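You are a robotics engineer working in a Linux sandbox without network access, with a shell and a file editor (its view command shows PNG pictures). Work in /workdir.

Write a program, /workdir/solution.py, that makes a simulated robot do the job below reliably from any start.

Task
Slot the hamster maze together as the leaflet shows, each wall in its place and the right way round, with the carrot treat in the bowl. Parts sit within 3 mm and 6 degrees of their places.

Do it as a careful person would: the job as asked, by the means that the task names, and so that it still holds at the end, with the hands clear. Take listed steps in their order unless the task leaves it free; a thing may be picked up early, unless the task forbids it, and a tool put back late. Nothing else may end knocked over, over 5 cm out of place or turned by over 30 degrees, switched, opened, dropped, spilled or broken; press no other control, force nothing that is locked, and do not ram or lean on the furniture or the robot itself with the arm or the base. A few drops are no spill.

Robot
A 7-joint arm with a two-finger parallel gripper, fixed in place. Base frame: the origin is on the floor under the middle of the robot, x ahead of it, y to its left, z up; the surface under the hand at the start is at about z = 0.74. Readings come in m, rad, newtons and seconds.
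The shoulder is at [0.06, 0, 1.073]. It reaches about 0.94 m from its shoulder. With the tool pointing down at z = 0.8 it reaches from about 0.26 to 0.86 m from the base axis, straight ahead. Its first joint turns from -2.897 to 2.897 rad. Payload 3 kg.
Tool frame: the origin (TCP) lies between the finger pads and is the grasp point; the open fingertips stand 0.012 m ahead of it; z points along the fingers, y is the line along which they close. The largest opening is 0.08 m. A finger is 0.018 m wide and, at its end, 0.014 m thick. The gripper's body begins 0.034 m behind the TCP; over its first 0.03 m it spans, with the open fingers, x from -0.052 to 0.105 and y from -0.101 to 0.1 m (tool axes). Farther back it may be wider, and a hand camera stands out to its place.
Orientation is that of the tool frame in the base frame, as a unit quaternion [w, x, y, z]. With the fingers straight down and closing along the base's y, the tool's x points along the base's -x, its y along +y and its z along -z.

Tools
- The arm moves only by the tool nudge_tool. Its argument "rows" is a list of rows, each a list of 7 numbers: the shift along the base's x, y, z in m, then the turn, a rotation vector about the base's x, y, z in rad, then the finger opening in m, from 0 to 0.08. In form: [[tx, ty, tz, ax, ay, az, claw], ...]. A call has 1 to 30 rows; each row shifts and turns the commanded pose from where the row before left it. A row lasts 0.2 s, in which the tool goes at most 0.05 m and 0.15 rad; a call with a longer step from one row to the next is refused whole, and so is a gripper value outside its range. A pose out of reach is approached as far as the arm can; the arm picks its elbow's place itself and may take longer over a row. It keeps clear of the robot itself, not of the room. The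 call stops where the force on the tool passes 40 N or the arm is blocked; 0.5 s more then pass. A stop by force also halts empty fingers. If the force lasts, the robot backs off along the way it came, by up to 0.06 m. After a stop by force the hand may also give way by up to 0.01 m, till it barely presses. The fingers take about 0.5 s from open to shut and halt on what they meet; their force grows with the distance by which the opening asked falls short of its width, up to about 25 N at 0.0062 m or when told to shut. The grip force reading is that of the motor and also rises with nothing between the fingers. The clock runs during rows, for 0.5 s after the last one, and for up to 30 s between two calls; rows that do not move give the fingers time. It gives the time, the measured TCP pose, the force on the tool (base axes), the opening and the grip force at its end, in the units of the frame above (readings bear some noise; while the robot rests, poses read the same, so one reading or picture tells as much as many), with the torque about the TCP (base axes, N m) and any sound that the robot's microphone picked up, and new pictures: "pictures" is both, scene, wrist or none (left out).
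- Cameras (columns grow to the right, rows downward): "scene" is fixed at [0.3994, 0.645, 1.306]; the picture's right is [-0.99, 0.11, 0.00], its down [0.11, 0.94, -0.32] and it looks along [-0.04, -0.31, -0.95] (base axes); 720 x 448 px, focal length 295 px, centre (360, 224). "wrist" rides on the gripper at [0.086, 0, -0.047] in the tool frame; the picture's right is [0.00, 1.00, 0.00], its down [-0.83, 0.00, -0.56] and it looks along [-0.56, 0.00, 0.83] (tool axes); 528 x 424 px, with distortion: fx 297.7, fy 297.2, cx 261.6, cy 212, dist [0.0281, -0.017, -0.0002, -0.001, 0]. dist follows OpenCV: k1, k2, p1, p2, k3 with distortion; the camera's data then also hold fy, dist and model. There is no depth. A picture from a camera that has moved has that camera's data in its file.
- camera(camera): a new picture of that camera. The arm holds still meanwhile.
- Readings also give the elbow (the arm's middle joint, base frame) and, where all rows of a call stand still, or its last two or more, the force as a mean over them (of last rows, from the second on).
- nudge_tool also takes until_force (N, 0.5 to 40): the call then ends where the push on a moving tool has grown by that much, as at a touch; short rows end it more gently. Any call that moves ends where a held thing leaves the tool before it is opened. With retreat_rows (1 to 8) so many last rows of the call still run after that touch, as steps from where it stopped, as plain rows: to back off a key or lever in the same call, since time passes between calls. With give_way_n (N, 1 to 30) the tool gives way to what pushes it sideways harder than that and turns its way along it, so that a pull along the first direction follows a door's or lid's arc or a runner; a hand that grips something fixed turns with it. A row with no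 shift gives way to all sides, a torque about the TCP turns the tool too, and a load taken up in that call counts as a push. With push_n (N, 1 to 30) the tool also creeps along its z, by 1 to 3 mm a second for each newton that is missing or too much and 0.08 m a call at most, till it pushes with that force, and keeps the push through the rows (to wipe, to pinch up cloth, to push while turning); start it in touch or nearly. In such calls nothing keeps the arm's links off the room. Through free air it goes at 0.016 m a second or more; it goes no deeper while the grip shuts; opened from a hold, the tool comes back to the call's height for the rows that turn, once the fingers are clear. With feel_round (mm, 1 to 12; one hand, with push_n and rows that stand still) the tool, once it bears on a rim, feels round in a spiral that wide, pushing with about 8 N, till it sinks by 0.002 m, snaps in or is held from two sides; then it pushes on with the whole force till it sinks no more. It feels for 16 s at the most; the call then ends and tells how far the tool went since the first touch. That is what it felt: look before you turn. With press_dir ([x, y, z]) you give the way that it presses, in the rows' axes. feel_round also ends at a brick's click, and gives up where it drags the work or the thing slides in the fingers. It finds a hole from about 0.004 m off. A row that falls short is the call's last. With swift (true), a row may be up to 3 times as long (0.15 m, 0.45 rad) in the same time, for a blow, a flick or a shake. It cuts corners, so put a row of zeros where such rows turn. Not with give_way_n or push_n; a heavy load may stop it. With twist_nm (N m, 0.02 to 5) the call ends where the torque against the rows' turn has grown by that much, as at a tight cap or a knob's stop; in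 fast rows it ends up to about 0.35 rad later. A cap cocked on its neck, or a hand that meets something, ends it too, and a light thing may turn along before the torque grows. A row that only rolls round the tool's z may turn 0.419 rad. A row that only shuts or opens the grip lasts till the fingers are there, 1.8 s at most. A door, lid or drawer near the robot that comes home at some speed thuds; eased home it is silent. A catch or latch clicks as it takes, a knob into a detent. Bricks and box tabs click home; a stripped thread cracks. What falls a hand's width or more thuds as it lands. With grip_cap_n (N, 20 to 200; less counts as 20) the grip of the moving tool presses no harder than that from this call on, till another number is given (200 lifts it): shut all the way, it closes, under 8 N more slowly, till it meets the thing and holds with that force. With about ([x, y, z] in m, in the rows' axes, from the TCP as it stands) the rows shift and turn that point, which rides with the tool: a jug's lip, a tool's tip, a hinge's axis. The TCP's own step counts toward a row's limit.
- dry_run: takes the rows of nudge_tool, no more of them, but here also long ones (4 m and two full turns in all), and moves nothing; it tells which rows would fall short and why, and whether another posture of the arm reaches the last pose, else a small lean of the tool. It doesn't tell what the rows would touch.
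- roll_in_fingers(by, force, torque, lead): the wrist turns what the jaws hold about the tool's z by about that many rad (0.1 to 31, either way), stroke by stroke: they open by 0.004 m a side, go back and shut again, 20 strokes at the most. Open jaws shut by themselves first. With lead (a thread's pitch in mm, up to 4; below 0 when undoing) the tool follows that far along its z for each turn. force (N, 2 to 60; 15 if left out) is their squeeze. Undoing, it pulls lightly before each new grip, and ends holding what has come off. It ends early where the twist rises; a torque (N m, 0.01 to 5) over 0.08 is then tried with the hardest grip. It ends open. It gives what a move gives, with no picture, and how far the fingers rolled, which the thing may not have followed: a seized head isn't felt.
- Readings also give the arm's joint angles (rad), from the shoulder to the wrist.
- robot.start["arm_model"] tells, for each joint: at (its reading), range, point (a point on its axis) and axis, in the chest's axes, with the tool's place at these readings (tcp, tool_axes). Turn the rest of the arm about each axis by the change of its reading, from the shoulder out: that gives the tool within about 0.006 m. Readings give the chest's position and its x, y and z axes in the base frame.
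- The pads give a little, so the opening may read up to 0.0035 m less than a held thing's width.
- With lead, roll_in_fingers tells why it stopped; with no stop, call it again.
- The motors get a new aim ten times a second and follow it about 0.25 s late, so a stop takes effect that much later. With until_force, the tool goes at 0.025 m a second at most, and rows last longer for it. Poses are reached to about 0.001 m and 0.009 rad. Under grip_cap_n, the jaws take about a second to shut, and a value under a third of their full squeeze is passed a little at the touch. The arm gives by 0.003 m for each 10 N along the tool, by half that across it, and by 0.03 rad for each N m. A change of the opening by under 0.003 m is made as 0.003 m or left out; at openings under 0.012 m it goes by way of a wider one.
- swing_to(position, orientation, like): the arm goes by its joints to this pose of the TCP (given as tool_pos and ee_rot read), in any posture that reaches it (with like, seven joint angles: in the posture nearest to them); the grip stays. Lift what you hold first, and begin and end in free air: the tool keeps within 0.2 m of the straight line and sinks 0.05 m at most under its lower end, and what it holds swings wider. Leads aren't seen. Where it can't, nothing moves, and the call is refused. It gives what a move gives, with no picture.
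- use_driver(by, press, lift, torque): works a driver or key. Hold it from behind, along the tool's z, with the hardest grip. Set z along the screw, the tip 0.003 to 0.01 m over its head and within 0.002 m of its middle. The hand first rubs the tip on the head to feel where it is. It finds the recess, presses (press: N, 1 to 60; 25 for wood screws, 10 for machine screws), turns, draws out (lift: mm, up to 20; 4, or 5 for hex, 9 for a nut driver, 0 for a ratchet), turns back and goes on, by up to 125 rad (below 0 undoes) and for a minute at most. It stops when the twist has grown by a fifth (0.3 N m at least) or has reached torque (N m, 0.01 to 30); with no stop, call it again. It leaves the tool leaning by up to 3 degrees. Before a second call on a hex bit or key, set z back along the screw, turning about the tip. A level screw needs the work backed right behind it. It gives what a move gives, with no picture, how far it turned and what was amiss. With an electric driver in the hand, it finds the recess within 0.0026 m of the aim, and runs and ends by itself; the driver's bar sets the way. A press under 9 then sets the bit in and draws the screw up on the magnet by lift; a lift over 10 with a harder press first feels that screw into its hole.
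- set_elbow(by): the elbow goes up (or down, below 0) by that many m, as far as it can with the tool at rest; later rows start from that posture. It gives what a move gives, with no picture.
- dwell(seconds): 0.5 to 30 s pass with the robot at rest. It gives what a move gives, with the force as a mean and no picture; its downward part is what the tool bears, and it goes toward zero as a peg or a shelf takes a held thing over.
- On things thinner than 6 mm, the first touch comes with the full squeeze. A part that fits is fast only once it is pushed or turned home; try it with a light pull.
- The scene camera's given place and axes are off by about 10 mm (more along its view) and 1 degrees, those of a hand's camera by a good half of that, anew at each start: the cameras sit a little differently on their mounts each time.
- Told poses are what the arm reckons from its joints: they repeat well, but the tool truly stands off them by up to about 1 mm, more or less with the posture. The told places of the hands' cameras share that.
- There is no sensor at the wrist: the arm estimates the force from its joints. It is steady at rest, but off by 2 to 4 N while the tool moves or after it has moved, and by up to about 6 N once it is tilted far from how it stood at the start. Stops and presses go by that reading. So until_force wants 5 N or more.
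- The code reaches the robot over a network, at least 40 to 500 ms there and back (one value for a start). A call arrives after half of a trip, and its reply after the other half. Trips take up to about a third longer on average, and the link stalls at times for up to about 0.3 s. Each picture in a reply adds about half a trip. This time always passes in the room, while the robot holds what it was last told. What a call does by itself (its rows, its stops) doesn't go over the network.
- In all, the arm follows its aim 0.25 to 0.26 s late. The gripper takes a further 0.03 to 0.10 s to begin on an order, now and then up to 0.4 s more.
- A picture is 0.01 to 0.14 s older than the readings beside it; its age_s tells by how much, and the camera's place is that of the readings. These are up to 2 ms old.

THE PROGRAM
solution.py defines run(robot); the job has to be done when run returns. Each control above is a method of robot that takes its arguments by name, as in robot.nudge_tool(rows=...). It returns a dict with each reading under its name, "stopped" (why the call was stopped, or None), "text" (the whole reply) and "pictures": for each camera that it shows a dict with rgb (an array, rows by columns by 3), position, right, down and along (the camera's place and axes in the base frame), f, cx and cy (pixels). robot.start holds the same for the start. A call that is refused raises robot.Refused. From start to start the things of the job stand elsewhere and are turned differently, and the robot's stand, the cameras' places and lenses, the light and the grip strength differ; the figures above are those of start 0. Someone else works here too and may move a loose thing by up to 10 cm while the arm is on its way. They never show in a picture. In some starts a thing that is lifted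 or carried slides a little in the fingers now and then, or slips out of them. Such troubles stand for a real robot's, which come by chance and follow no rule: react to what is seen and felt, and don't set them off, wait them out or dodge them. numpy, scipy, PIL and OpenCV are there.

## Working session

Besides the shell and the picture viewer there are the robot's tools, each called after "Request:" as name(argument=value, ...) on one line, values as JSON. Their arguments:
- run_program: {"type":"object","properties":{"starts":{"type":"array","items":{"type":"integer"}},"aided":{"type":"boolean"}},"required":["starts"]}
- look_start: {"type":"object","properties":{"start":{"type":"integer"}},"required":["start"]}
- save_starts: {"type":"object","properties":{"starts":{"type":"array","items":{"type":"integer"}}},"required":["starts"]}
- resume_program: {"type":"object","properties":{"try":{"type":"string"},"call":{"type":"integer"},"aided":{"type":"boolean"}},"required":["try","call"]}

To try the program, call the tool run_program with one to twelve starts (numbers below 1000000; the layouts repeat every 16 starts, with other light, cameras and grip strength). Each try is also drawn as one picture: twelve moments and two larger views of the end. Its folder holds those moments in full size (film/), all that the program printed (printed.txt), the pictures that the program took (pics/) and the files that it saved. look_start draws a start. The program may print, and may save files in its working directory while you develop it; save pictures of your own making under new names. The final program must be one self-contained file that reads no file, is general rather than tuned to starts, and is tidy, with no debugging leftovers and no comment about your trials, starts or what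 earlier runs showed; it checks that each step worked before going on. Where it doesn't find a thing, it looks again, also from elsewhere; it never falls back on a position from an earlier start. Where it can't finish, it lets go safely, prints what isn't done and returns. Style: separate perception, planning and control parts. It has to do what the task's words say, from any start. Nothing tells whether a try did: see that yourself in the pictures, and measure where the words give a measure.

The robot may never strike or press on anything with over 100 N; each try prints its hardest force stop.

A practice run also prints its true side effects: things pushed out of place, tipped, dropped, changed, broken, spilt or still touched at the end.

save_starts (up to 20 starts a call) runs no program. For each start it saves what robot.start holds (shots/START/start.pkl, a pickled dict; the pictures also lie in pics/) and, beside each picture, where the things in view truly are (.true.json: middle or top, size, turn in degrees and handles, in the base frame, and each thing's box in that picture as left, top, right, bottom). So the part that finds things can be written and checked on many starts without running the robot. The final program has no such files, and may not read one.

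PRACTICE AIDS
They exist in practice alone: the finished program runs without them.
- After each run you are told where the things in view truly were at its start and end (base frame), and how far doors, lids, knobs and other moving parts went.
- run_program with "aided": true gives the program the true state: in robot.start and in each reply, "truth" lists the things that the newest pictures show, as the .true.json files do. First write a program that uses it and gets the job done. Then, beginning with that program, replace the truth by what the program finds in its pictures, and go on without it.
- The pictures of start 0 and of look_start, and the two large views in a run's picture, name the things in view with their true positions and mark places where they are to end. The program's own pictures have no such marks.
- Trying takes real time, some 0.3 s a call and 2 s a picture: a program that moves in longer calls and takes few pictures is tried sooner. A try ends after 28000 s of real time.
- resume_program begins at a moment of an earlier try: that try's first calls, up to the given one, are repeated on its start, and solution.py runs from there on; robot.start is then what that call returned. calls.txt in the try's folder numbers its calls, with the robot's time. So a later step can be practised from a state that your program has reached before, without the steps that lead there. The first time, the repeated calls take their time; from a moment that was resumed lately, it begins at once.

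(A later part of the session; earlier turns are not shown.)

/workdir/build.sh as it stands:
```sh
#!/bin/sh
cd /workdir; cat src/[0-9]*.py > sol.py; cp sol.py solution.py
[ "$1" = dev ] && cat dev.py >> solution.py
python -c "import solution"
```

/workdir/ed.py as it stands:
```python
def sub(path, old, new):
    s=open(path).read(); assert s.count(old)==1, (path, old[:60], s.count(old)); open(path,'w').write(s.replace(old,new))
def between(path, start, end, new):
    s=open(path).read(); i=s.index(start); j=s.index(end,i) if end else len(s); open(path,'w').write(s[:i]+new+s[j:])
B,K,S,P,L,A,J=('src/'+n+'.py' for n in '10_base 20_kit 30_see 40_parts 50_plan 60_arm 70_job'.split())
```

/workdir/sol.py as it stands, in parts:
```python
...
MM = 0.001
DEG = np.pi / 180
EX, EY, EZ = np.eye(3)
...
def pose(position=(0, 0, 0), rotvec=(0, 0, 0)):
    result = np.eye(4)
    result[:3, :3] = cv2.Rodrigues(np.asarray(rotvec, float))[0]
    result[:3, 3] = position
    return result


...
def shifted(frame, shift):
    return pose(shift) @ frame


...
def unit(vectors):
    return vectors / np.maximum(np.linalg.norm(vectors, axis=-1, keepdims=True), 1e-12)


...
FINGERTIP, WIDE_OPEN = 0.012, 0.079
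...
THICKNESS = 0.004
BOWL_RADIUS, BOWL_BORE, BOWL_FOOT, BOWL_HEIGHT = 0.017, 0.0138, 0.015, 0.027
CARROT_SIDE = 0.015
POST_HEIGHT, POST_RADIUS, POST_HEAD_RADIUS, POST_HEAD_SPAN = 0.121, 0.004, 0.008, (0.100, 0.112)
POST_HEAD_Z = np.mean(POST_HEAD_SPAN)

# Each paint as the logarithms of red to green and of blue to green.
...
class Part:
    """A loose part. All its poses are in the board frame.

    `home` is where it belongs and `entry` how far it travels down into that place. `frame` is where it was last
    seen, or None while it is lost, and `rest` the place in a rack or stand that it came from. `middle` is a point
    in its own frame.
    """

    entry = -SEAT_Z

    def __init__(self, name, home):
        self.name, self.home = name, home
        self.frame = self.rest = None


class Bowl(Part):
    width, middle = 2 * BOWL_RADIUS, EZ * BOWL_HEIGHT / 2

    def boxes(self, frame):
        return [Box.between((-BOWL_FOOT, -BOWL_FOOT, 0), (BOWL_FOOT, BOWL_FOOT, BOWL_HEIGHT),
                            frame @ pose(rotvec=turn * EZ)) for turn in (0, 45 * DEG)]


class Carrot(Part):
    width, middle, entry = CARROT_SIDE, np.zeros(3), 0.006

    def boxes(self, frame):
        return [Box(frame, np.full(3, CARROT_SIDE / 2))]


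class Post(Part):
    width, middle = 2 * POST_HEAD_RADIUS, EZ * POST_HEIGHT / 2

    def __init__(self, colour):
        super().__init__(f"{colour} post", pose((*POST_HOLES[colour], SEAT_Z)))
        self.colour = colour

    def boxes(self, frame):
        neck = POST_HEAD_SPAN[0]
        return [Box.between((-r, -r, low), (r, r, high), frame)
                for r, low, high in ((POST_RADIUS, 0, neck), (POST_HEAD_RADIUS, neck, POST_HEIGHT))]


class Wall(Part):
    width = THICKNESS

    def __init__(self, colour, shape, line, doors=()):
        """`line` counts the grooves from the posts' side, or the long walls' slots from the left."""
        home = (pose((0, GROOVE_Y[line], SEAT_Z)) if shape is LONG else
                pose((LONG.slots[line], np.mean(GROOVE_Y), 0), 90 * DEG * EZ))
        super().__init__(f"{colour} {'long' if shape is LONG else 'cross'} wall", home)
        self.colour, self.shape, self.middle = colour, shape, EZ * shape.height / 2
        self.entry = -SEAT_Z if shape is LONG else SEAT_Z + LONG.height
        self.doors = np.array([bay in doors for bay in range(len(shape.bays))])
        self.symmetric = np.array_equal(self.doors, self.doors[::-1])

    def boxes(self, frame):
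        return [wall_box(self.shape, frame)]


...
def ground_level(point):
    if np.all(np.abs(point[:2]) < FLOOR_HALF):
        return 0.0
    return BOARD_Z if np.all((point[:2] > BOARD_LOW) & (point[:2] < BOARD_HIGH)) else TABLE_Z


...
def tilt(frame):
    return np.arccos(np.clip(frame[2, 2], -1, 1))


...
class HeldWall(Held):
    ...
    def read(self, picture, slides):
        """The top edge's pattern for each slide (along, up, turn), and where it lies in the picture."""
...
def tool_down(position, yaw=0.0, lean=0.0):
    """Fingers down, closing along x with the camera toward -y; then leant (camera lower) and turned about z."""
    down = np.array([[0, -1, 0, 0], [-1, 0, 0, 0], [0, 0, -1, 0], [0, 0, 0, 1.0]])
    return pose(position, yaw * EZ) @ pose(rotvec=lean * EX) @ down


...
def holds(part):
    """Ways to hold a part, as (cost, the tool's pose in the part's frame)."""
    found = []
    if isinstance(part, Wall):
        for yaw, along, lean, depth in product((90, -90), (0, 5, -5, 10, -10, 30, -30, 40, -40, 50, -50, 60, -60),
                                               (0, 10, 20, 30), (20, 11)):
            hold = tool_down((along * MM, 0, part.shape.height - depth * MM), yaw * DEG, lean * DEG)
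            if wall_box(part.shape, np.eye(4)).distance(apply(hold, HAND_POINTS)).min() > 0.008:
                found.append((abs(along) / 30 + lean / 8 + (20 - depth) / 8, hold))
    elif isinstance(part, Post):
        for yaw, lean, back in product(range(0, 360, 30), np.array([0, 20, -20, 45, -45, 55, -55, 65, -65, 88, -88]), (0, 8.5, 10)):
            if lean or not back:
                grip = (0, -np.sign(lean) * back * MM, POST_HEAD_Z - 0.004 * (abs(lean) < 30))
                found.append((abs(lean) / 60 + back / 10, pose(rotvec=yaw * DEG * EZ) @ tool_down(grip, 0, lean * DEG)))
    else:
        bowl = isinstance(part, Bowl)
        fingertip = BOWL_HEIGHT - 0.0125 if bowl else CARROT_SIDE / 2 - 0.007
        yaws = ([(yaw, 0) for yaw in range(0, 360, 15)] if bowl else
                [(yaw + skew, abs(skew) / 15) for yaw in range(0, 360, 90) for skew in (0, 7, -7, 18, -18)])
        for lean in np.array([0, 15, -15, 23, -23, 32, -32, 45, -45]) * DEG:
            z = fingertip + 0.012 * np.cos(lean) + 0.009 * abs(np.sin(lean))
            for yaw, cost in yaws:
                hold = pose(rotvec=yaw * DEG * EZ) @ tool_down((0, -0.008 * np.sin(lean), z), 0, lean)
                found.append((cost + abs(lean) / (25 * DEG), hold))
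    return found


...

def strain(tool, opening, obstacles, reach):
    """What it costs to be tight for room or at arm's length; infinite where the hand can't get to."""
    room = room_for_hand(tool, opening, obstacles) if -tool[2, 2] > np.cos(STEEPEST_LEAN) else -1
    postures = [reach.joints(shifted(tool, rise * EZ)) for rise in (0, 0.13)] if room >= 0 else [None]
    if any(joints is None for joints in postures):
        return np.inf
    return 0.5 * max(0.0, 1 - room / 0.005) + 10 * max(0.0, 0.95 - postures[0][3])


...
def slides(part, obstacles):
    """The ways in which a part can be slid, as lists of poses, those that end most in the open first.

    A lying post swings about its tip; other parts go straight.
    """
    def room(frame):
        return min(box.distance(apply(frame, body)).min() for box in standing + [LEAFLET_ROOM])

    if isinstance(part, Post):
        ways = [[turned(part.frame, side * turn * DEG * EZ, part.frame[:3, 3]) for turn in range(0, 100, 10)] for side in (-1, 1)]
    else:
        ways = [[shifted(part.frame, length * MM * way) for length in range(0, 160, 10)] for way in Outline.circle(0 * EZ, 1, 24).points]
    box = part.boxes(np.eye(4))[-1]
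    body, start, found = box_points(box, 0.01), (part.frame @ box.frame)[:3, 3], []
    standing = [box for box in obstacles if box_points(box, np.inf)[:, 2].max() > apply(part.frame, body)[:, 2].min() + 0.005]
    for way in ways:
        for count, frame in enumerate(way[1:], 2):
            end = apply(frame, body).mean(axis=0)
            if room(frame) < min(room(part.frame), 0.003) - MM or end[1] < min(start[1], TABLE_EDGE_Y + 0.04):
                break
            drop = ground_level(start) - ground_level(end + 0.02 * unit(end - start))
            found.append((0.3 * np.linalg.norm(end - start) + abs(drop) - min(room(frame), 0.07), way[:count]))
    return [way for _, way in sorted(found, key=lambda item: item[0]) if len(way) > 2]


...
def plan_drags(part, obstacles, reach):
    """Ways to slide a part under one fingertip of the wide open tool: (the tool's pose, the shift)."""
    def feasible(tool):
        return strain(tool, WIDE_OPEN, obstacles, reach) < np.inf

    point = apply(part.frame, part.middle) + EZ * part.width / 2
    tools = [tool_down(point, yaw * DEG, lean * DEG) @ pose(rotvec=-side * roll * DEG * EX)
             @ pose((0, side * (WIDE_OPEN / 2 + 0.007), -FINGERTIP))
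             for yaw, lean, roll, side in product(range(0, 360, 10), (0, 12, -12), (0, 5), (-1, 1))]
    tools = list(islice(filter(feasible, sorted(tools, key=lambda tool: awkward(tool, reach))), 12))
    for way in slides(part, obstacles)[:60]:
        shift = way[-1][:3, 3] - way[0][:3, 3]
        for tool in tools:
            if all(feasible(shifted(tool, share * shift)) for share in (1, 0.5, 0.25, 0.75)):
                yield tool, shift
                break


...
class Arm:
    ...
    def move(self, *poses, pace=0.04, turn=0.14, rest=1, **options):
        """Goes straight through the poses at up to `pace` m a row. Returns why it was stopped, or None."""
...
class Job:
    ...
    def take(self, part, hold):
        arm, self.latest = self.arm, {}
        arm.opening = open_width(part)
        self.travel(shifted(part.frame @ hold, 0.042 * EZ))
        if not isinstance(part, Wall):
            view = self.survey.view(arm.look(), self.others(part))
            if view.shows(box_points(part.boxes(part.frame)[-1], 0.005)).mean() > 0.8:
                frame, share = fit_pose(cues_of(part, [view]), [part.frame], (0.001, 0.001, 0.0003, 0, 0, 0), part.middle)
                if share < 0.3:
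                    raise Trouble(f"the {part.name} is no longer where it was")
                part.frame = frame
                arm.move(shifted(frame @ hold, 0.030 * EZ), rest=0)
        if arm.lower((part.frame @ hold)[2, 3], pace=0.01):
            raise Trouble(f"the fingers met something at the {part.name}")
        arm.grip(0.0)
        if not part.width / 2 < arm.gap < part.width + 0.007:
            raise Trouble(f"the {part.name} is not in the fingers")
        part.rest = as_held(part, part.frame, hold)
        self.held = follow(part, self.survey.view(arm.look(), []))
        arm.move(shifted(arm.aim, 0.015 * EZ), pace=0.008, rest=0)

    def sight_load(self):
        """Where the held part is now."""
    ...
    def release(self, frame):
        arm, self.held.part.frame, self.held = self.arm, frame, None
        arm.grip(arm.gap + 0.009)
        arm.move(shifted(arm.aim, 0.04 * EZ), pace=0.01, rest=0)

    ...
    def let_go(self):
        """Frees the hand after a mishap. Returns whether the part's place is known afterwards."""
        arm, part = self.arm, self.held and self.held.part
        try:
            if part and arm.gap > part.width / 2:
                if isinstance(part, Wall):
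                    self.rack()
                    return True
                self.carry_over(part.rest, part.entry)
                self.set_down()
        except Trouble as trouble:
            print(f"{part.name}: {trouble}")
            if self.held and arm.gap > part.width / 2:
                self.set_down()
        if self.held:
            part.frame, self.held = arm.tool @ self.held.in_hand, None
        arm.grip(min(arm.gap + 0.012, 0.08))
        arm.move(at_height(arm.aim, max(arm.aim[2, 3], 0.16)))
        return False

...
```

View /workdir/v/a.png

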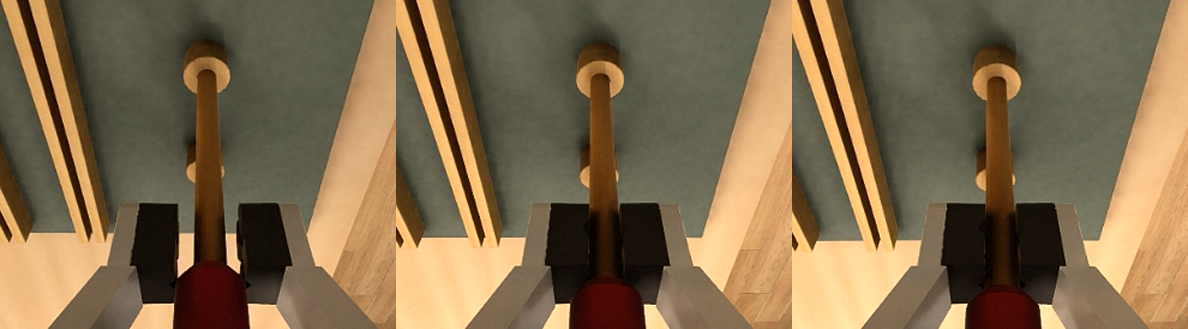

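```bash
cd /workdir && cp -r src old/src_ctx6 && python - <<'EOF'
from ed import *
sub(L, '''    elif isinstance(part, Post):
        for yaw, lean, back in product(range(0, 360, 30), np.array([0, 20, -20, 45, -45, 55, -55, 65, -65, 88, -88]), (0, 8.5, 10)):
            if lean or not back:
                grip = (0, -np.sign(lean) * back * MM, POST_HEAD_Z - 0.004 * (abs(lean) < 30))
                found.append((abs(lean) / 60 + back / 10, pose(rotvec=yaw * DEG * EZ) @ tool_down(grip, 0, lean * DEG)))
''', '''    elif isinstance(part, Post):
        found += [(0, tool_down(POST_NECK_Z * EZ, yaw * DEG)) for yaw in range(0, 360, 15)]
        for yaw, lean, back in product(range(0, 360, 30), np.array([0, 20, -20, 45, -45, 55, -55, 65, -65, 88, -88]), (0, 8.5, 10)):
            if lean or not back:
                grip = (0, -np.sign(lean) * back * MM, POST_HEAD_Z - 0.004 * (abs(lean) < 30))
                found.append((2 + abs(lean) / 60 + back / 10, pose(rotvec=yaw * DEG * EZ) @ tool_down(grip, 0, lean * DEG)))
''')
sub(K, "POST_HEAD_Z = np.mean(POST_HEAD_SPAN)\n", "POST_HEAD_Z, POST_NECK_Z = np.mean(POST_HEAD_SPAN), 0.0897\n")
sub(K, '''    in its own frame.
    """
''', '''    in its own frame. Fingers that hold it are at most about `width` and at least `least_gap` apart.
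    """
''')
sub(K, "    width, middle = 2 * BOWL_RADIUS, EZ * BOWL_HEIGHT / 2\n", "    width, least_gap, middle = 2 * BOWL_RADIUS, 0.017, EZ * BOWL_HEIGHT / 2\n")
sub(K, "    width, middle, entry = CARROT_SIDE, np.zeros(3), 0.006\n", "    width, least_gap, middle, entry = CARROT_SIDE, 0.0075, np.zeros(3), 0.006\n")
sub(K, "    width, middle = 2 * POST_HEAD_RADIUS, EZ * POST_HEIGHT / 2\n", "    width, least_gap, middle = 2 * POST_HEAD_RADIUS, 0.004, EZ * POST_HEIGHT / 2\n")
sub(K, "    width = THICKNESS\n", "    width, least_gap = THICKNESS, 0.002\n")
s=open(J).read().replace("part.width / 2","part.least_gap"); open(J,'w').write(s)
sub(J, '''        arm.move(shifted(arm.aim, 0.015 * EZ), pace=0.008, rest=0)

    def sight_load''', '''        arm.move(shifted(arm.aim, way_out(part)), pace=0.008, rest=0)

    def sight_load''')
sub(J, '''        arm, self.held.part.frame, self.held = self.arm, frame, None
        arm.grip(arm.gap + 0.009)
''', '''        arm, part, self.held = self.arm, self.held.part, None
        part.frame = frame
        arm.grip(max(arm.gap, part.width) + 0.009)
''')
sub(J, "        arm.grip(min(arm.gap + 0.012, 0.08))\n", "        arm.grip(min(arm.gap + 0.02, WIDE_OPEN))\n")
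sub(L, '''def strain(tool, opening''', '''def way_out(part):
    """The first shift of a part that has been gripped. A leaning post may reach through a doorway and is drawn out lengthwise."""
    return 0.09 * part.frame[:3, 2] if isinstance(part, Post) and 15 * DEG < tilt(part.frame) < 70 * DEG else 0.015 * EZ


def strain(tool, opening''')
sub(L, '''            drop = ground_level(start) - ground_level(end + 0.02 * unit(end - start))
''', '''            drop = ground_level(start) - ground_level(end + 0.02 * unit(end - start))
            if drop and isinstance(part, Post):
                break
''')
sub(L, "    A lying post swings about its tip; other parts go straight.\n", "    A lying post swings about its tip, and never over a step, from which it would roll away; other parts go straight.\n")
EOF
grep -c "slid in the fingers" runs/01[23]_*/printed.txt | grep -v ":0"; grep -c "slipped out" runs/01[23]_*/printed.txt | grep -v ":0"; ./build.sh dev
```

```text
runs/012_start3/printed.txt:1
runs/012_start5/printed.txt:3
runs/012_start7/printed.txt:2
runs/013_start0/printed.txt:1
runs/013_start26/printed.txt:2
runs/013_start0/printed.txt:1
runs/013_start22/printed.txt:1
runs/013_start28/printed.txt:1
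```

Request:
run_program(starts=[100,101,102,103,104,105,106,107,108,109,110,111])

```text
start 100: the program ran to its end; ended at 736 s after 456 calls; force stops 0; side effects: none; picture: runs/021_start100/film.png
truly, at the start (base frame, m): green long wall middle [0.459, 0.496, 0.79], turned -45.0 degrees; yellow long wall middle [0.53, 0.566, 0.79], turned -45.0 degrees; blue long wall middle [0.424, 0.46, 0.79], turned -45.0 degrees; brown long wall middle [0.494, 0.531, 0.79], turned -45.0 degrees; brown cross wall middle [0.839, 0.122, 0.784], turned -45.0 degrees; red cross wall middle [0.903, 0.059, 0.784], turned -45.0 degrees; white cross wall middle [0.808, 0.154, 0.784], turned -45.0 degrees; pink cross wall middle [0.871, 0.091, 0.784], turned -45.0 degrees; brown cross wall middle [0.935, 0.027, 0.784], turned -45.0 degrees; green marker post middle [0.334, 0.451, 0.809], turned -45.0 degrees; red marker post middle [0.376, 0.409, 0.809], turned -45.0 degrees; treat bowl middle [0.453, 0.305, 0.762], turned -140.0 degrees; carrot treat middle [0.733, 0.112, 0.756], turned -51.0 degrees; maze floor middle [0.665, 0.274, 0.757], turned -45.0 degrees; hamster maze work board middle [0.641, 0.278, 0.752], turned -45.0 degrees
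truly, at the end (base frame, m): green long wall middle [0.609, 0.217, 0.794], turned -45.0 degrees; yellow long wall middle [0.651, 0.26, 0.794], turned -45.0 degrees; blue long wall middle [0.694, 0.303, 0.794], turned -45.0 degrees; brown long wall middle [0.736, 0.345, 0.794], turned -45.0 degrees; brown cross wall middle [0.757, 0.197, 0.8], turned -45.0 degrees; red cross wall middle [0.63, 0.324, 0.8], turned -45.0 degrees; white cross wall middle [0.672, 0.281, 0.8], turned -45.0 degrees; pink cross wall middle [0.715, 0.239, 0.8], turned -45.0 degrees; brown cross wall middle [0.588, 0.366, 0.8], turned -45.0 degrees; green marker post middle [0.499, 0.286, 0.813], turned -128.0 degrees; red marker post middle [0.652, 0.133, 0.813], turned -101.0 degrees; treat bowl middle [0.694, 0.175, 0.766], turned -77.0 degrees; carrot treat middle [0.695, 0.175, 0.765], turned -45.0 degrees; maze floor middle [0.665, 0.274, 0.757], turned -45.0 degrees; hamster maze work board middle [0.641, 0.278, 0.752], turned -45.0 degrees; leaflet middle [0.888, 0.497, 0.873], turned -40.0 degrees
#456 The maze is complete.
calls [37, 24, 27, 21, 20, 20, 25, 42, 45, 18, 22, 59, 80] pics 159 real 1171

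start 101: the program ran to its end; ended at 677 s after 351 calls; force stops 0; side effects: none; picture: runs/021_start101/film.png
truly, at the start (base frame, m): green long wall middle [0.424, 0.531, 0.79], turned -45.0 degrees; yellow long wall middle [0.494, 0.602, 0.79], turned -45.0 degrees; blue long wall middle [0.388, 0.496, 0.79], turned -45.0 degrees; brown long wall middle [0.459, 0.566, 0.79], turned -45.0 degrees; brown cross wall middle [0.804, 0.158, 0.784], turned -45.0 degrees; red cross wall middle [0.868, 0.094, 0.784], turned -45.0 degrees; white cross wall middle [0.772, 0.19, 0.784], turned -45.0 degrees; pink cross wall middle [0.836, 0.126, 0.784], turned -45.0 degrees; brown cross wall middle [0.899, 0.062, 0.784], turned -45.0 degrees; green marker post middle [0.298, 0.486, 0.809], turned -45.0 degrees; red marker post middle [0.341, 0.444, 0.809], turned -45.0 degrees; treat bowl middle [0.326, 0.337, 0.757], turned 36.0 degrees; carrot treat middle [0.639, 0.058, 0.756], turned -175.0 degrees
truly, at the end (base frame, m): green long wall middle [0.575, 0.253, 0.794], turned -45.0 degrees; yellow long wall middle [0.617, 0.296, 0.794], turned -45.0 degrees; blue long wall middle [0.659, 0.338, 0.794], turned -45.0 degrees; brown long wall middle [0.702, 0.381, 0.794], turned -45.0 degrees; brown cross wall middle [0.554, 0.402, 0.8], turned -45.0 degrees; red cross wall middle [0.596, 0.359, 0.8], turned -45.0 degrees; white cross wall middle [0.638, 0.317, 0.8], turned -45.0 degrees; pink cross wall middle [0.681, 0.275, 0.8], turned -45.0 degrees; brown cross wall middle [0.723, 0.232, 0.8], turned -45.0 degrees; green marker post middle [0.464, 0.322, 0.814], turned -101.0 degrees; red marker post middle [0.617, 0.168,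 0.813], turned -131.0 degrees; treat bowl middle [0.659, 0.21, 0.766], turned 81.0 degrees; carrot treat middle [0.659, 0.211, 0.765], turned -138.0 degrees; maze floor middle [0.63, 0.309, 0.757], turned -45.0 degrees; hamster maze work board middle [0.606, 0.313, 0.752], turned -45.0 degrees; leaflet middle [0.867, 0.498, 0.873], turned -51.0 degrees
#351 The maze is complete.
calls [27, 25, 24, 21, 20, 21, 26, 22, 21, 21, 22, 63, 22] pics 122 real 1033

start 102: the program ran to its end; ended at 134 s after 83 calls; force stops 0; side effects: none; picture: runs/021_start102/film.png
truly, at the start (base frame, m): green long wall middle [0.424, 0.531, 0.79], turned -45.0 degrees; yellow long wall middle [0.494, 0.602, 0.79], turned -45.0 degrees; blue long wall middle [0.388, 0.496, 0.79], turned -45.0 degrees; brown long wall middle [0.459, 0.566, 0.79], turned -45.0 degrees; brown cross wall middle [0.804, 0.158, 0.784], turned -45.0 degrees; red cross wall middle [0.868, 0.094, 0.784], turned -45.0 degrees; white cross wall middle [0.772, 0.189, 0.784], turned -45.0 degrees; pink cross wall middle [0.836, 0.126, 0.784], turned -45.0 degrees; brown cross wall middle [0.899, 0.062, 0.784], turned -45.0 degrees; green marker post middle [0.298, 0.486, 0.809], turned -45.0 degrees; red marker post middle [0.341, 0.444, 0.809], turned -45.0 degrees; treat bowl middle [0.317, 0.345, 0.757], turned 131.0 degrees; carrot treat middle [0.622, 0.081, 0.756], turned 142.0 degrees
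truly, at the end (base frame, m): green long wall middle [0.424, 0.531, 0.79], turned -45.0 degrees; yellow long wall middle [0.494, 0.602, 0.79], turned -45.0 degrees; blue long wall middle [0.403, 0.481, 0.79], turned -45.0 degrees; brown long wall middle [0.459, 0.566, 0.79], turned -45.0 degrees; brown cross wall middle [0.804, 0.158, 0.784], turned -45.0 degrees; red cross wall middle [0.868, 0.094, 0.784], turned -45.0 degrees; white cross wall middle [0.772, 0.189, 0.784], turned -45.0 degrees; pink cross wall middle [0.836, 0.126, 0.784], turned -45.0 degrees; brown cross wall middle [0.899, 0.062, 0.784], turned -45.0 degrees; green marker post middle [0.298, 0.486, 0.809], turned -45.0 degrees; red marker post middle [0.341, 0.444, 0.809], turned -45.0 degrees; treat bowl middle [0.659, 0.211, 0.766], turned 172.0 degrees; carrot treat middle [0.658, 0.211, 0.765], turned 133.0 degrees; maze floor middle [0.63, 0.309, 0.757], turned -45.0 degrees; hamster maze work board middle [0.606, 0.313, 0.752], turned -45.0 degrees; leaflet middle [0.834, 0.507, 0.873], turned -49.0 degrees
#78 blue long wall: it slipped out of the fingers
#80 blue long wall: the blue long wall was not found
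#83 Not in place: blue long wall, brown long wall, green long wall, yellow long wall, white cross wall, red cross wall, brown cross wall, brown cross wall, pink cross wall, red post, green post.
calls [27, 25, 15] pics 30 real 164

start 103: the program ran to its end; ended at 592 s after 305 calls; force stops 0; side effects: none; picture: runs/021_start103/film.png
truly, at the start (base frame, m): green long wall middle [0.388, 0.566, 0.79], turned -45.0 degrees; yellow long wall middle [0.459, 0.637, 0.79], turned -45.0 degrees; blue long wall middle [0.353, 0.531, 0.79], turned -45.0 degrees; brown long wall middle [0.424, 0.602, 0.79], turned -45.0 degrees; brown cross wall middle [0.769, 0.193, 0.784], turned -45.0 degrees; red cross wall middle [0.832, 0.129, 0.784], turned -45.0 degrees; white cross wall middle [0.737, 0.225, 0.784], turned -45.0 degrees; pink cross wall middle [0.8, 0.161, 0.784], turned -45.0 degrees; brown cross wall middle [0.864, 0.098, 0.784], turned -45.0 degrees; green marker post middle [0.263, 0.522, 0.809], turned -45.0 degrees; red marker post middle [0.305, 0.479, 0.809], turned -45.0 degrees; treat bowl middle [0.35, 0.445, 0.762], turned 90.0 degrees; carrot treat middle [0.618, 0.075, 0.756], turned -4.0 degrees
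truly, at the end (base frame, m): green long wall middle [0.539, 0.289, 0.794], turned -45.0 degrees; yellow long wall middle [0.581, 0.331, 0.794], turned -45.0 degrees; blue long wall middle [0.624, 0.374, 0.794], turned -45.0 degrees; brown long wall middle [0.666, 0.416, 0.794], turned -45.0 degrees; brown cross wall middle [0.688, 0.268, 0.8], turned -45.0 degrees; red cross wall middle [0.561, 0.395, 0.8], turned -45.0 degrees; white cross wall middle [0.603, 0.353, 0.8], turned -45.0 degrees; pink cross wall middle [0.646, 0.31, 0.8], turned -45.0 degrees; brown cross wall middle [0.518, 0.438, 0.8], turned -45.0 degrees; green marker post middle [0.429, 0.357, 0.813], turned -124.0 degrees; red marker post middle [0.581, 0.204, 0.813], turned -101.0 degrees; treat bowl middle [0.623, 0.246, 0.766], turned 30.0 degrees; carrot treat middle [0.622, 0.248, 0.765], turned 40.0 degrees; maze floor middle [0.595, 0.345, 0.757], turned -45.0 degrees; hamster maze work board middle [0.571, 0.349, 0.752], turned -45.0 degrees; leaflet middle [0.807, 0.573, 0.873], turned -41.0 degrees
#305 The maze is complete.
calls [28, 25, 24, 18, 23, 21, 25, 21, 21, 18, 21, 22, 22] pics 107 real 892

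start 104: the program ran to its end; ended at 146 s after 88 calls; force stops 0; side effects: none; picture: runs/021_start104/film.png
truly, at the start (base frame, m): green long wall middle [0.424, 0.531, 0.79], turned -45.0 degrees; yellow long wall middle [0.494, 0.602, 0.79], turned -45.0 degrees; blue long wall middle [0.388, 0.496, 0.79], turned -45.0 degrees; brown long wall middle [0.459, 0.566, 0.79], turned -45.0 degrees; brown cross wall middle [0.804, 0.158, 0.784], turned -45.0 degrees; red cross wall middle [0.868, 0.094, 0.784], turned -45.0 degrees; white cross wall middle [0.772, 0.19, 0.784], turned -45.0 degrees; pink cross wall middle [0.836, 0.126, 0.784], turned -45.0 degrees; brown cross wall middle [0.899, 0.062, 0.784], turned -45.0 degrees; green marker post middle [0.298, 0.486, 0.809], turned -45.0 degrees; red marker post middle [0.341, 0.444, 0.809], turned -45.0 degrees; treat bowl middle [0.346, 0.383, 0.762], turned 90.0 degrees; carrot treat middle [0.607, 0.127, 0.756], turned -9.0 degrees; maze floor middle [0.63, 0.309, 0.757], turned -45.0 degrees; hamster maze work board middle [0.606, 0.313, 0.752], turned -45.0 degrees
truly, at the end (base frame, m): green long wall middle [0.424, 0.531, 0.79], turned -45.0 degrees; yellow long wall middle [0.494, 0.602, 0.79], turned -45.0 degrees; blue long wall middle [0.388, 0.496, 0.79], turned -45.0 degrees; brown long wall middle [0.459, 0.566, 0.79], turned -45.0 degrees; brown cross wall middle [0.804, 0.158, 0.784], turned -45.0 degrees; white cross wall middle [0.772, 0.189, 0.784], turned -45.0 degrees; pink cross wall middle [0.836, 0.126, 0.784], turned -45.0 degrees; green marker post middle [0.298, 0.486, 0.809], turned -45.0 degrees; red marker post middle [0.341, 0.444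, 0.809], turned -45.0 degrees; treat bowl middle [0.659, 0.21, 0.766], turned 135.0 degrees; carrot treat middle [0.659, 0.21, 0.765], turned -63.0 degrees; maze floor middle [0.63, 0.309, 0.757], turned -45.0 degrees; hamster maze work board middle [0.606, 0.313, 0.752], turned -45.0 degrees; leaflet middle [0.852, 0.479, 0.873], turned -49.0 degrees
#85 carrot: the carrot was not found
#88 Not in place: carrot, blue long wall, brown long wall, green long wall, yellow long wall, white cross wall, red cross wall, brown cross wall, brown cross wall, pink cross wall, red post, green post.
calls [27, 45] pics 36 real 164

start 105: the program ran to its end; ended at 234 s after 153 calls; force stops 0; side effects: none; picture: runs/021_start105/film.png
truly, at the start (base frame, m): green long wall middle [0.317, 0.566, 0.79], turned -45.0 degrees; yellow long wall middle [0.388, 0.637, 0.79], turned -45.0 degrees; blue long wall middle [0.282, 0.531, 0.79], turned -45.0 degrees; brown long wall middle [0.353, 0.602, 0.79], turned -45.0 degrees; brown cross wall middle [0.698, 0.193, 0.784], turned -45.0 degrees; red cross wall middle [0.762, 0.129, 0.784], turned -45.0 degrees; white cross wall middle [0.666, 0.225, 0.784], turned -45.0 degrees; pink cross wall middle [0.73, 0.161, 0.784], turned -45.0 degrees; brown cross wall middle [0.793, 0.098, 0.784], turned -45.0 degrees; green marker post middle [0.192, 0.522, 0.809], turned -45.0 degrees; red marker post middle [0.235, 0.479, 0.809], turned -45.0 degrees; treat bowl middle [0.286, 0.403, 0.762], turned -91.0 degrees; carrot treat middle [0.572, 0.018, 0.747], turned -101.0 degrees
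truly, at the end (base frame, m): green long wall middle [0.317, 0.567, 0.79], turned -45.0 degrees; yellow long wall middle [0.388, 0.637, 0.79], turned -45.0 degrees; blue long wall middle [0.55, 0.376, 0.8], turned -45.0 degrees; brown long wall middle [0.353, 0.602, 0.79], turned -45.0 degrees; brown cross wall middle [0.698, 0.193, 0.784], turned -45.0 degrees; red cross wall middle [0.761, 0.13, 0.784], turned -45.0 degrees; white cross wall middle [0.666, 0.225, 0.784], turned -45.0 degrees; pink cross wall middle [0.73, 0.161, 0.784], turned -45.0 degrees; brown cross wall middle [0.793, 0.098, 0.784], turned -45.0 degrees; green marker post middle [0.192, 0.522, 0.809], turned -45.0 degrees; red marker post middle [0.235, 0.48, 0.809], turned -45.0 degrees; treat bowl middle [0.553, 0.246, 0.766], turned -97.0 degrees; carrot treat middle [0.554, 0.247, 0.765], turned -143.0 degrees; maze floor middle [0.524, 0.345, 0.757], turned -45.0 degrees; hamster maze work board middle [0.5, 0.349, 0.752], turned -45.0 degrees; leaflet middle [0.733, 0.601, 0.873], turned -33.0 degrees
#145 blue long wall: it slid in the fingers
#145 blue long wall: no slot can be reached with the blue long wall
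#150 blue long wall: the blue long wall was not found
#153 Not in place: blue long wall, brown long wall, green long wall, yellow long wall, white cross wall, red cross wall, brown cross wall, brown cross wall, pink cross wall, red post, green post.
calls [26, 25, 86] pics 59 real 482

start 106: the program ran to its end; ended at 575 s after 373 calls; force stops 0; side effects: maze marker1 on the floor; picture: runs/021_start106/film.png
truly, at the start (base frame, m): green long wall middle [0.353, 0.531, 0.79], turned -45.0 degrees; yellow long wall middle [0.424, 0.602, 0.79], turned -45.0 degrees; blue long wall middle [0.317, 0.496, 0.79], turned -45.0 degrees; brown long wall middle [0.388, 0.566, 0.79], turned -45.0 degrees; brown cross wall middle [0.733, 0.158, 0.784], turned -45.0 degrees; red cross wall middle [0.797, 0.094, 0.784], turned -45.0 degrees; white cross wall middle [0.701, 0.189, 0.784], turned -45.0 degrees; pink cross wall middle [0.765, 0.126, 0.784], turned -45.0 degrees; brown cross wall middle [0.829, 0.062, 0.784], turned -45.0 degrees; green marker post middle [0.228, 0.486, 0.809], turned -45.0 degrees; red marker post middle [0.27, 0.444, 0.809], turned -45.0 degrees; treat bowl middle [0.335, 0.339, 0.762], turned -148.0 degrees; carrot treat middle [0.53, 0.091, 0.756], turned -59.0 degrees
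truly, at the end (base frame, m): green long wall middle [0.504, 0.254, 0.794], turned -45.0 degrees; yellow long wall middle [0.546, 0.296, 0.794], turned -45.0 degrees; blue long wall middle [0.589, 0.338, 0.794], turned -45.0 degrees; brown long wall middle [0.631, 0.38, 0.794], turned -45.0 degrees; brown cross wall middle [0.482, 0.402, 0.8], turned -45.0 degrees; red cross wall middle [0.525, 0.359, 0.8], turned -45.0 degrees; white cross wall middle [0.567, 0.317, 0.8], turned -45.0 degrees; pink cross wall middle [0.611, 0.275, 0.8], turned -45.0 degrees; brown cross wall middle [0.652, 0.232, 0.8], turned -45.0 degrees; green marker post middle [0.228, 0.486, 0.809], turned -45.0 degrees; red marker post middle [0.315, 0.051, 0.006], turned -71.0 degrees; treat bowl middle [0.589, 0.211, 0.766], turned -163.0 degrees; carrot treat middle [0.587, 0.213, 0.765], turned -45.0 degrees; maze floor middle [0.56, 0.309, 0.757], turned -45.0 degrees; hamster maze work board middle [0.535, 0.313, 0.752], turned -45.0 degrees; leaflet middle [0.793, 0.509, 0.873], turned -35.0 degrees
#319 red post: it met something on its way
#370 red post: the red post was not found
#373 Not in place: red post, green post.
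calls [31, 25, 27, 20, 27, 22, 25, 21, 21, 21, 21, 96] pics 133 real 904

start 107: the program ran to its end; ended at 504 s after 318 calls; force stops 0; side effects: none; picture: runs/021_start107/film.png
truly, at the start (base frame, m): green long wall middle [0.317, 0.566, 0.79], turned -45.0 degrees; yellow long wall middle [0.388, 0.637, 0.79], turned -45.0 degrees; blue long wall middle [0.282, 0.531, 0.79], turned -45.0 degrees; brown long wall middle [0.353, 0.602, 0.79], turned -45.0 degrees; brown cross wall middle [0.698, 0.193, 0.784], turned -45.0 degrees; red cross wall middle [0.762, 0.129, 0.784], turned -45.0 degrees; white cross wall middle [0.666, 0.225, 0.784], turned -45.0 degrees; pink cross wall middle [0.73, 0.161, 0.784], turned -45.0 degrees; brown cross wall middle [0.793, 0.098, 0.784], turned -45.0 degrees; green marker post middle [0.192, 0.522, 0.809], turned -45.0 degrees; red marker post middle [0.235, 0.479, 0.809], turned -45.0 degrees; treat bowl middle [0.256, 0.433, 0.762], turned -34.0 degrees; carrot treat middle [0.477, 0.153, 0.756], turned -30.0 degrees; maze floor middle [0.524, 0.344, 0.757], turned -45.0 degrees; hamster maze work board middle [0.5, 0.349, 0.752], turned -45.0 degrees
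truly, at the end (base frame, m): green long wall middle [0.468, 0.289, 0.794], turned -45.0 degrees; yellow long wall middle [0.51, 0.331, 0.794], turned -45.0 degrees; blue long wall middle [0.553, 0.374, 0.794], turned -45.0 degrees; brown long wall middle [0.595, 0.416, 0.794], turned -45.0 degrees; brown cross wall middle [0.447, 0.438, 0.8], turned -45.0 degrees; red cross wall middle [0.49, 0.395, 0.8], turned -45.0 degrees; white cross wall middle [0.532, 0.353, 0.8], turned -45.0 degrees; pink cross wall middle [0.574, 0.31, 0.8], turned -45.0 degrees; brown cross wall middle [0.617, 0.268, 0.8], turned -45.0 degrees; green marker post middle [0.358, 0.357, 0.813], turned -108.0 degrees; red marker post middle [0.511, 0.204, 0.813], turned -124.0 degrees; treat bowl middle [0.553, 0.246, 0.766], turned -110.0 degrees; carrot treat middle [0.553, 0.247, 0.765], turned -44.0 degrees; maze floor middle [0.524, 0.344, 0.757], turned -45.0 degrees; hamster maze work board middle [0.5, 0.349, 0.752], turned -45.0 degrees; leaflet middle [0.767, 0.503, 0.873], turned -40.0 degrees
#318 The maze is complete.
calls [28, 27, 25, 20, 27, 20, 25, 22, 21, 21, 21, 22, 23] pics 111 real 823

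start 108: the program ran to its end; ended at 561 s after 307 calls; force stops 0; side effects: none; picture: runs/021_start108/film.png
truly, at the start (base frame, m): green long wall middle [0.353, 0.602, 0.79], turned -45.0 degrees; yellow long wall middle [0.424, 0.672, 0.79], turned -45.0 degrees; blue long wall middle [0.317, 0.566, 0.79], turned -45.0 degrees; brown long wall middle [0.388, 0.637, 0.79], turned -45.0 degrees; brown cross wall middle [0.733, 0.228, 0.784], turned -45.0 degrees; red cross wall middle [0.797, 0.165, 0.784], turned -45.0 degrees; white cross wall middle [0.701, 0.26, 0.784], turned -45.0 degrees; pink cross wall middle [0.765, 0.197, 0.784], turned -45.0 degrees; brown cross wall middle [0.829, 0.133, 0.784], turned -45.0 degrees; green marker post middle [0.228, 0.557, 0.809], turned -45.0 degrees; red marker post middle [0.27, 0.515, 0.809], turned -45.0 degrees; treat bowl middle [0.329, 0.421, 0.762], turned -71.0 degrees; carrot treat middle [0.537, 0.176, 0.756], turned 49.0 degrees
truly, at the end (base frame, m): green long wall middle [0.504, 0.324, 0.794], turned -45.0 degrees; yellow long wall middle [0.546, 0.366, 0.794], turned -45.0 degrees; blue long wall middle [0.589, 0.409, 0.794], turned -45.0 degrees; brown long wall middle [0.631, 0.451, 0.794], turned -45.0 degrees; brown cross wall middle [0.653, 0.303, 0.8], turned -45.0 degrees; red cross wall middle [0.525, 0.43, 0.8], turned -45.0 degrees; white cross wall middle [0.567, 0.388, 0.8], turned -45.0 degrees; pink cross wall middle [0.61, 0.345, 0.8], turned -45.0 degrees; brown cross wall middle [0.483, 0.473, 0.8], turned -45.0 degrees; green marker post middle [0.393, 0.392, 0.813], turned -123.0 degrees; red marker post middle [0.546, 0.239, 0.813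], turned -123.0 degrees; treat bowl middle [0.589, 0.281, 0.766], turned -73.0 degrees; carrot treat middle [0.588, 0.282, 0.765], turned 45.0 degrees; maze floor middle [0.559, 0.38, 0.757], turned -45.0 degrees; hamster maze work board middle [0.535, 0.384, 0.752], turned -45.0 degrees; leaflet middle [0.772, 0.631, 0.873], turned -48.0 degrees
#307 The maze is complete.
calls [27, 25, 25, 20, 18, 21, 25, 22, 21, 21, 22, 22, 22] pics 107 real 876

start 109: the program ran to its end; ended at 599 s after 339 calls; force stops 0; side effects: none; picture: runs/021_start109/film.png
truly, at the start (base frame, m): green long wall middle [0.625, 0.226, 0.79], turned -90.0 degrees; yellow long wall middle [0.725, 0.226, 0.79], turned -90.0 degrees; blue long wall middle [0.575, 0.226, 0.79], turned -90.0 degrees; brown long wall middle [0.675, 0.226, 0.79], turned -90.0 degrees; brown cross wall middle [0.63, -0.307, 0.784], turned -90.0 degrees; red cross wall middle [0.63, -0.397, 0.784], turned -90.0 degrees; white cross wall middle [0.63, -0.262, 0.784], turned -90.0 degrees; pink cross wall middle [0.63, -0.352, 0.784], turned -90.0 degrees; brown cross wall middle [0.63, -0.442, 0.784], turned -90.0 degrees; green marker post middle [0.505, 0.283, 0.809], turned -90.0 degrees; red marker post middle [0.505, 0.223, 0.809], turned -90.0 degrees; treat bowl middle [0.482, 0.169, 0.762], turned -143.0 degrees; carrot treat middle [0.418, -0.195, 0.747], turned 121.0 degrees; maze floor middle [0.614, -0.077, 0.757], turned -90.0 degrees; hamster maze work board middle [0.6, -0.057, 0.752], turned -90.0 degrees
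truly, at the end (base frame, m): green long wall middle [0.535, -0.077, 0.794], turned -90.0 degrees; yellow long wall middle [0.595, -0.077, 0.794], turned -90.0 degrees; blue long wall middle [0.655, -0.077, 0.794], turned -90.0 degrees; brown long wall middle [0.715, -0.076, 0.794], turned -90.0 degrees; brown cross wall middle [0.625, -0.197, 0.8], turned -90.0 degrees; red cross wall middle [0.625, -0.017, 0.8], turned -90.0 degrees; white cross wall middle [0.625, -0.077, 0.8], turned -90.0 degrees; pink cross wall middle [0.625, -0.137, 0.8], turned -90.0 degrees; brown cross wall middle [0.624, 0.044, 0.8], turned -90.0 degrees; green marker post middle [0.504, 0.049, 0.814], turned -161.0 degrees; red marker post middle [0.505, -0.167, 0.813], turned -169.0 degrees; treat bowl middle [0.565, -0.167, 0.766], turned -114.0 degrees; carrot treat middle [0.566, -0.165, 0.765], turned 2.0 degrees; maze floor middle [0.614, -0.077, 0.757], turned -90.0 degrees; hamster maze work board middle [0.6, -0.057, 0.752], turned -90.0 degrees; leaflet middle [0.923, -0.162, 0.873], turned -95.0 degrees
#339 The maze is complete.
calls [27, 28, 21, 19, 23, 21, 25, 21, 18, 18, 21, 30, 51] pics 119 real 891

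start 110: the program ran to its end; ended at 649 s after 352 calls; force stops 0; side effects: none; picture: runs/021_start110/film.png
truly, at the start (base frame, m): green long wall middle [0.388, 0.496, 0.79], turned -45.0 degrees; yellow long wall middle [0.459, 0.566, 0.79], turned -45.0 degrees; blue long wall middle [0.353, 0.46, 0.79], turned -45.0 degrees; brown long wall middle [0.424, 0.531, 0.79], turned -45.0 degrees; brown cross wall middle [0.769, 0.122, 0.784], turned -45.0 degrees; red cross wall middle [0.832, 0.059, 0.784], turned -45.0 degrees; white cross wall middle [0.737, 0.154, 0.784], turned -45.0 degrees; pink cross wall middle [0.8, 0.091, 0.784], turned -45.0 degrees; brown cross wall middle [0.864, 0.027, 0.784], turned -45.0 degrees; green marker post middle [0.263, 0.451, 0.809], turned -45.0 degrees; red marker post middle [0.305, 0.409, 0.809], turned -45.0 degrees; treat bowl middle [0.321, 0.338, 0.762], turned -21.0 degrees; carrot treat middle [0.518, 0.069, 0.747], turned 143.0 degrees; maze floor middle [0.595, 0.274, 0.757], turned -45.0 degrees; hamster maze work board middle [0.571, 0.278, 0.752], turned -45.0 degrees
truly, at the end (base frame, m): green long wall middle [0.539, 0.217, 0.794], turned -45.0 degrees; yellow long wall middle [0.582, 0.26, 0.794], turned -45.0 degrees; blue long wall middle [0.624, 0.303, 0.794], turned -45.0 degrees; brown long wall middle [0.666, 0.345, 0.794], turned -45.0 degrees; brown cross wall middle [0.687, 0.196, 0.8], turned -45.0 degrees; red cross wall middle [0.56, 0.323, 0.8], turned -45.0 degrees; white cross wall middle [0.602, 0.281, 0.8], turned -45.0 degrees; pink cross wall middle [0.645, 0.239, 0.8], turned -45.0 degrees; brown cross wall middle [0.518, 0.366, 0.8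], turned -45.0 degrees; green marker post middle [0.429, 0.286, 0.814], turned -102.0 degrees; red marker post middle [0.581, 0.133, 0.813], turned -131.0 degrees; treat bowl middle [0.624, 0.175, 0.766], turned -19.0 degrees; carrot treat middle [0.623, 0.174, 0.765], turned 135.0 degrees; maze floor middle [0.595, 0.274, 0.757], turned -45.0 degrees; hamster maze work board middle [0.571, 0.278, 0.752], turned -45.0 degrees; leaflet middle [0.837, 0.446, 0.873], turned -46.0 degrees
#24 bowl: the bowl is no longer where it was
#352 The maze is complete.
calls [38, 27, 37, 20, 22, 17, 25, 21, 21, 22, 21, 43, 22] pics 124 real 1020

start 111: the program ran to its end; ended at 516 s after 325 calls; force stops 0; side effects: none; picture: runs/021_start111/film.png
truly, at the start (base frame, m): green long wall middle [0.317, 0.566, 0.79], turned -45.0 degrees; yellow long wall middle [0.388, 0.637, 0.79], turned -45.0 degrees; blue long wall middle [0.282, 0.531, 0.79], turned -45.0 degrees; brown long wall middle [0.353, 0.602, 0.79], turned -45.0 degrees; brown cross wall middle [0.698, 0.193, 0.784], turned -45.0 degrees; red cross wall middle [0.762, 0.129, 0.784], turned -45.0 degrees; white cross wall middle [0.666, 0.225, 0.784], turned -45.0 degrees; pink cross wall middle [0.73, 0.161, 0.784], turned -45.0 degrees; brown cross wall middle [0.793, 0.098, 0.784], turned -45.0 degrees; green marker post middle [0.192, 0.522, 0.809], turned -45.0 degrees; red marker post middle [0.235, 0.479, 0.809], turned -45.0 degrees; treat bowl middle [0.214, 0.422, 0.762], turned -106.0 degrees; carrot treat middle [0.504, 0.159, 0.756], turned -145.0 degrees; hamster maze work board middle [0.5, 0.349, 0.752], turned -45.0 degrees; maze floor middle [0.524, 0.344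, 0.757], turned -45.0 degrees
truly, at the end (base frame, m): green long wall middle [0.468, 0.289, 0.794], turned -45.0 degrees; yellow long wall middle [0.511, 0.331, 0.794], turned -45.0 degrees; blue long wall middle [0.553, 0.374, 0.794], turned -45.0 degrees; brown long wall middle [0.595, 0.416, 0.794], turned -45.0 degrees; brown cross wall middle [0.617, 0.268, 0.8], turned -45.0 degrees; red cross wall middle [0.49, 0.395, 0.8], turned -45.0 degrees; white cross wall middle [0.532, 0.353, 0.8], turned -45.0 degrees; pink cross wall middle [0.575, 0.31, 0.8], turned -45.0 degrees; brown cross wall middle [0.447, 0.438, 0.8], turned -45.0 degrees; green marker post middle [0.358, 0.357, 0.813], turned -122.0 degrees; red marker post middle [0.51, 0.204, 0.814], turned -137.0 degrees; treat bowl middle [0.553, 0.246, 0.766], turned -136.0 degrees; carrot treat middle [0.555, 0.246, 0.765], turned -135.0 degrees; maze floor middle [0.524, 0.344, 0.757], turned -45.0 degrees; hamster maze work board middle [0.5, 0.349, 0.752], turned -45.0 degrees; leaflet middle [0.77, 0.561, 0.873], turned -62.0 degrees
#325 The maze is complete.
calls [27, 25, 24, 20, 21, 18, 25, 21, 21, 21, 22, 42, 22] pics 114 real 795
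```

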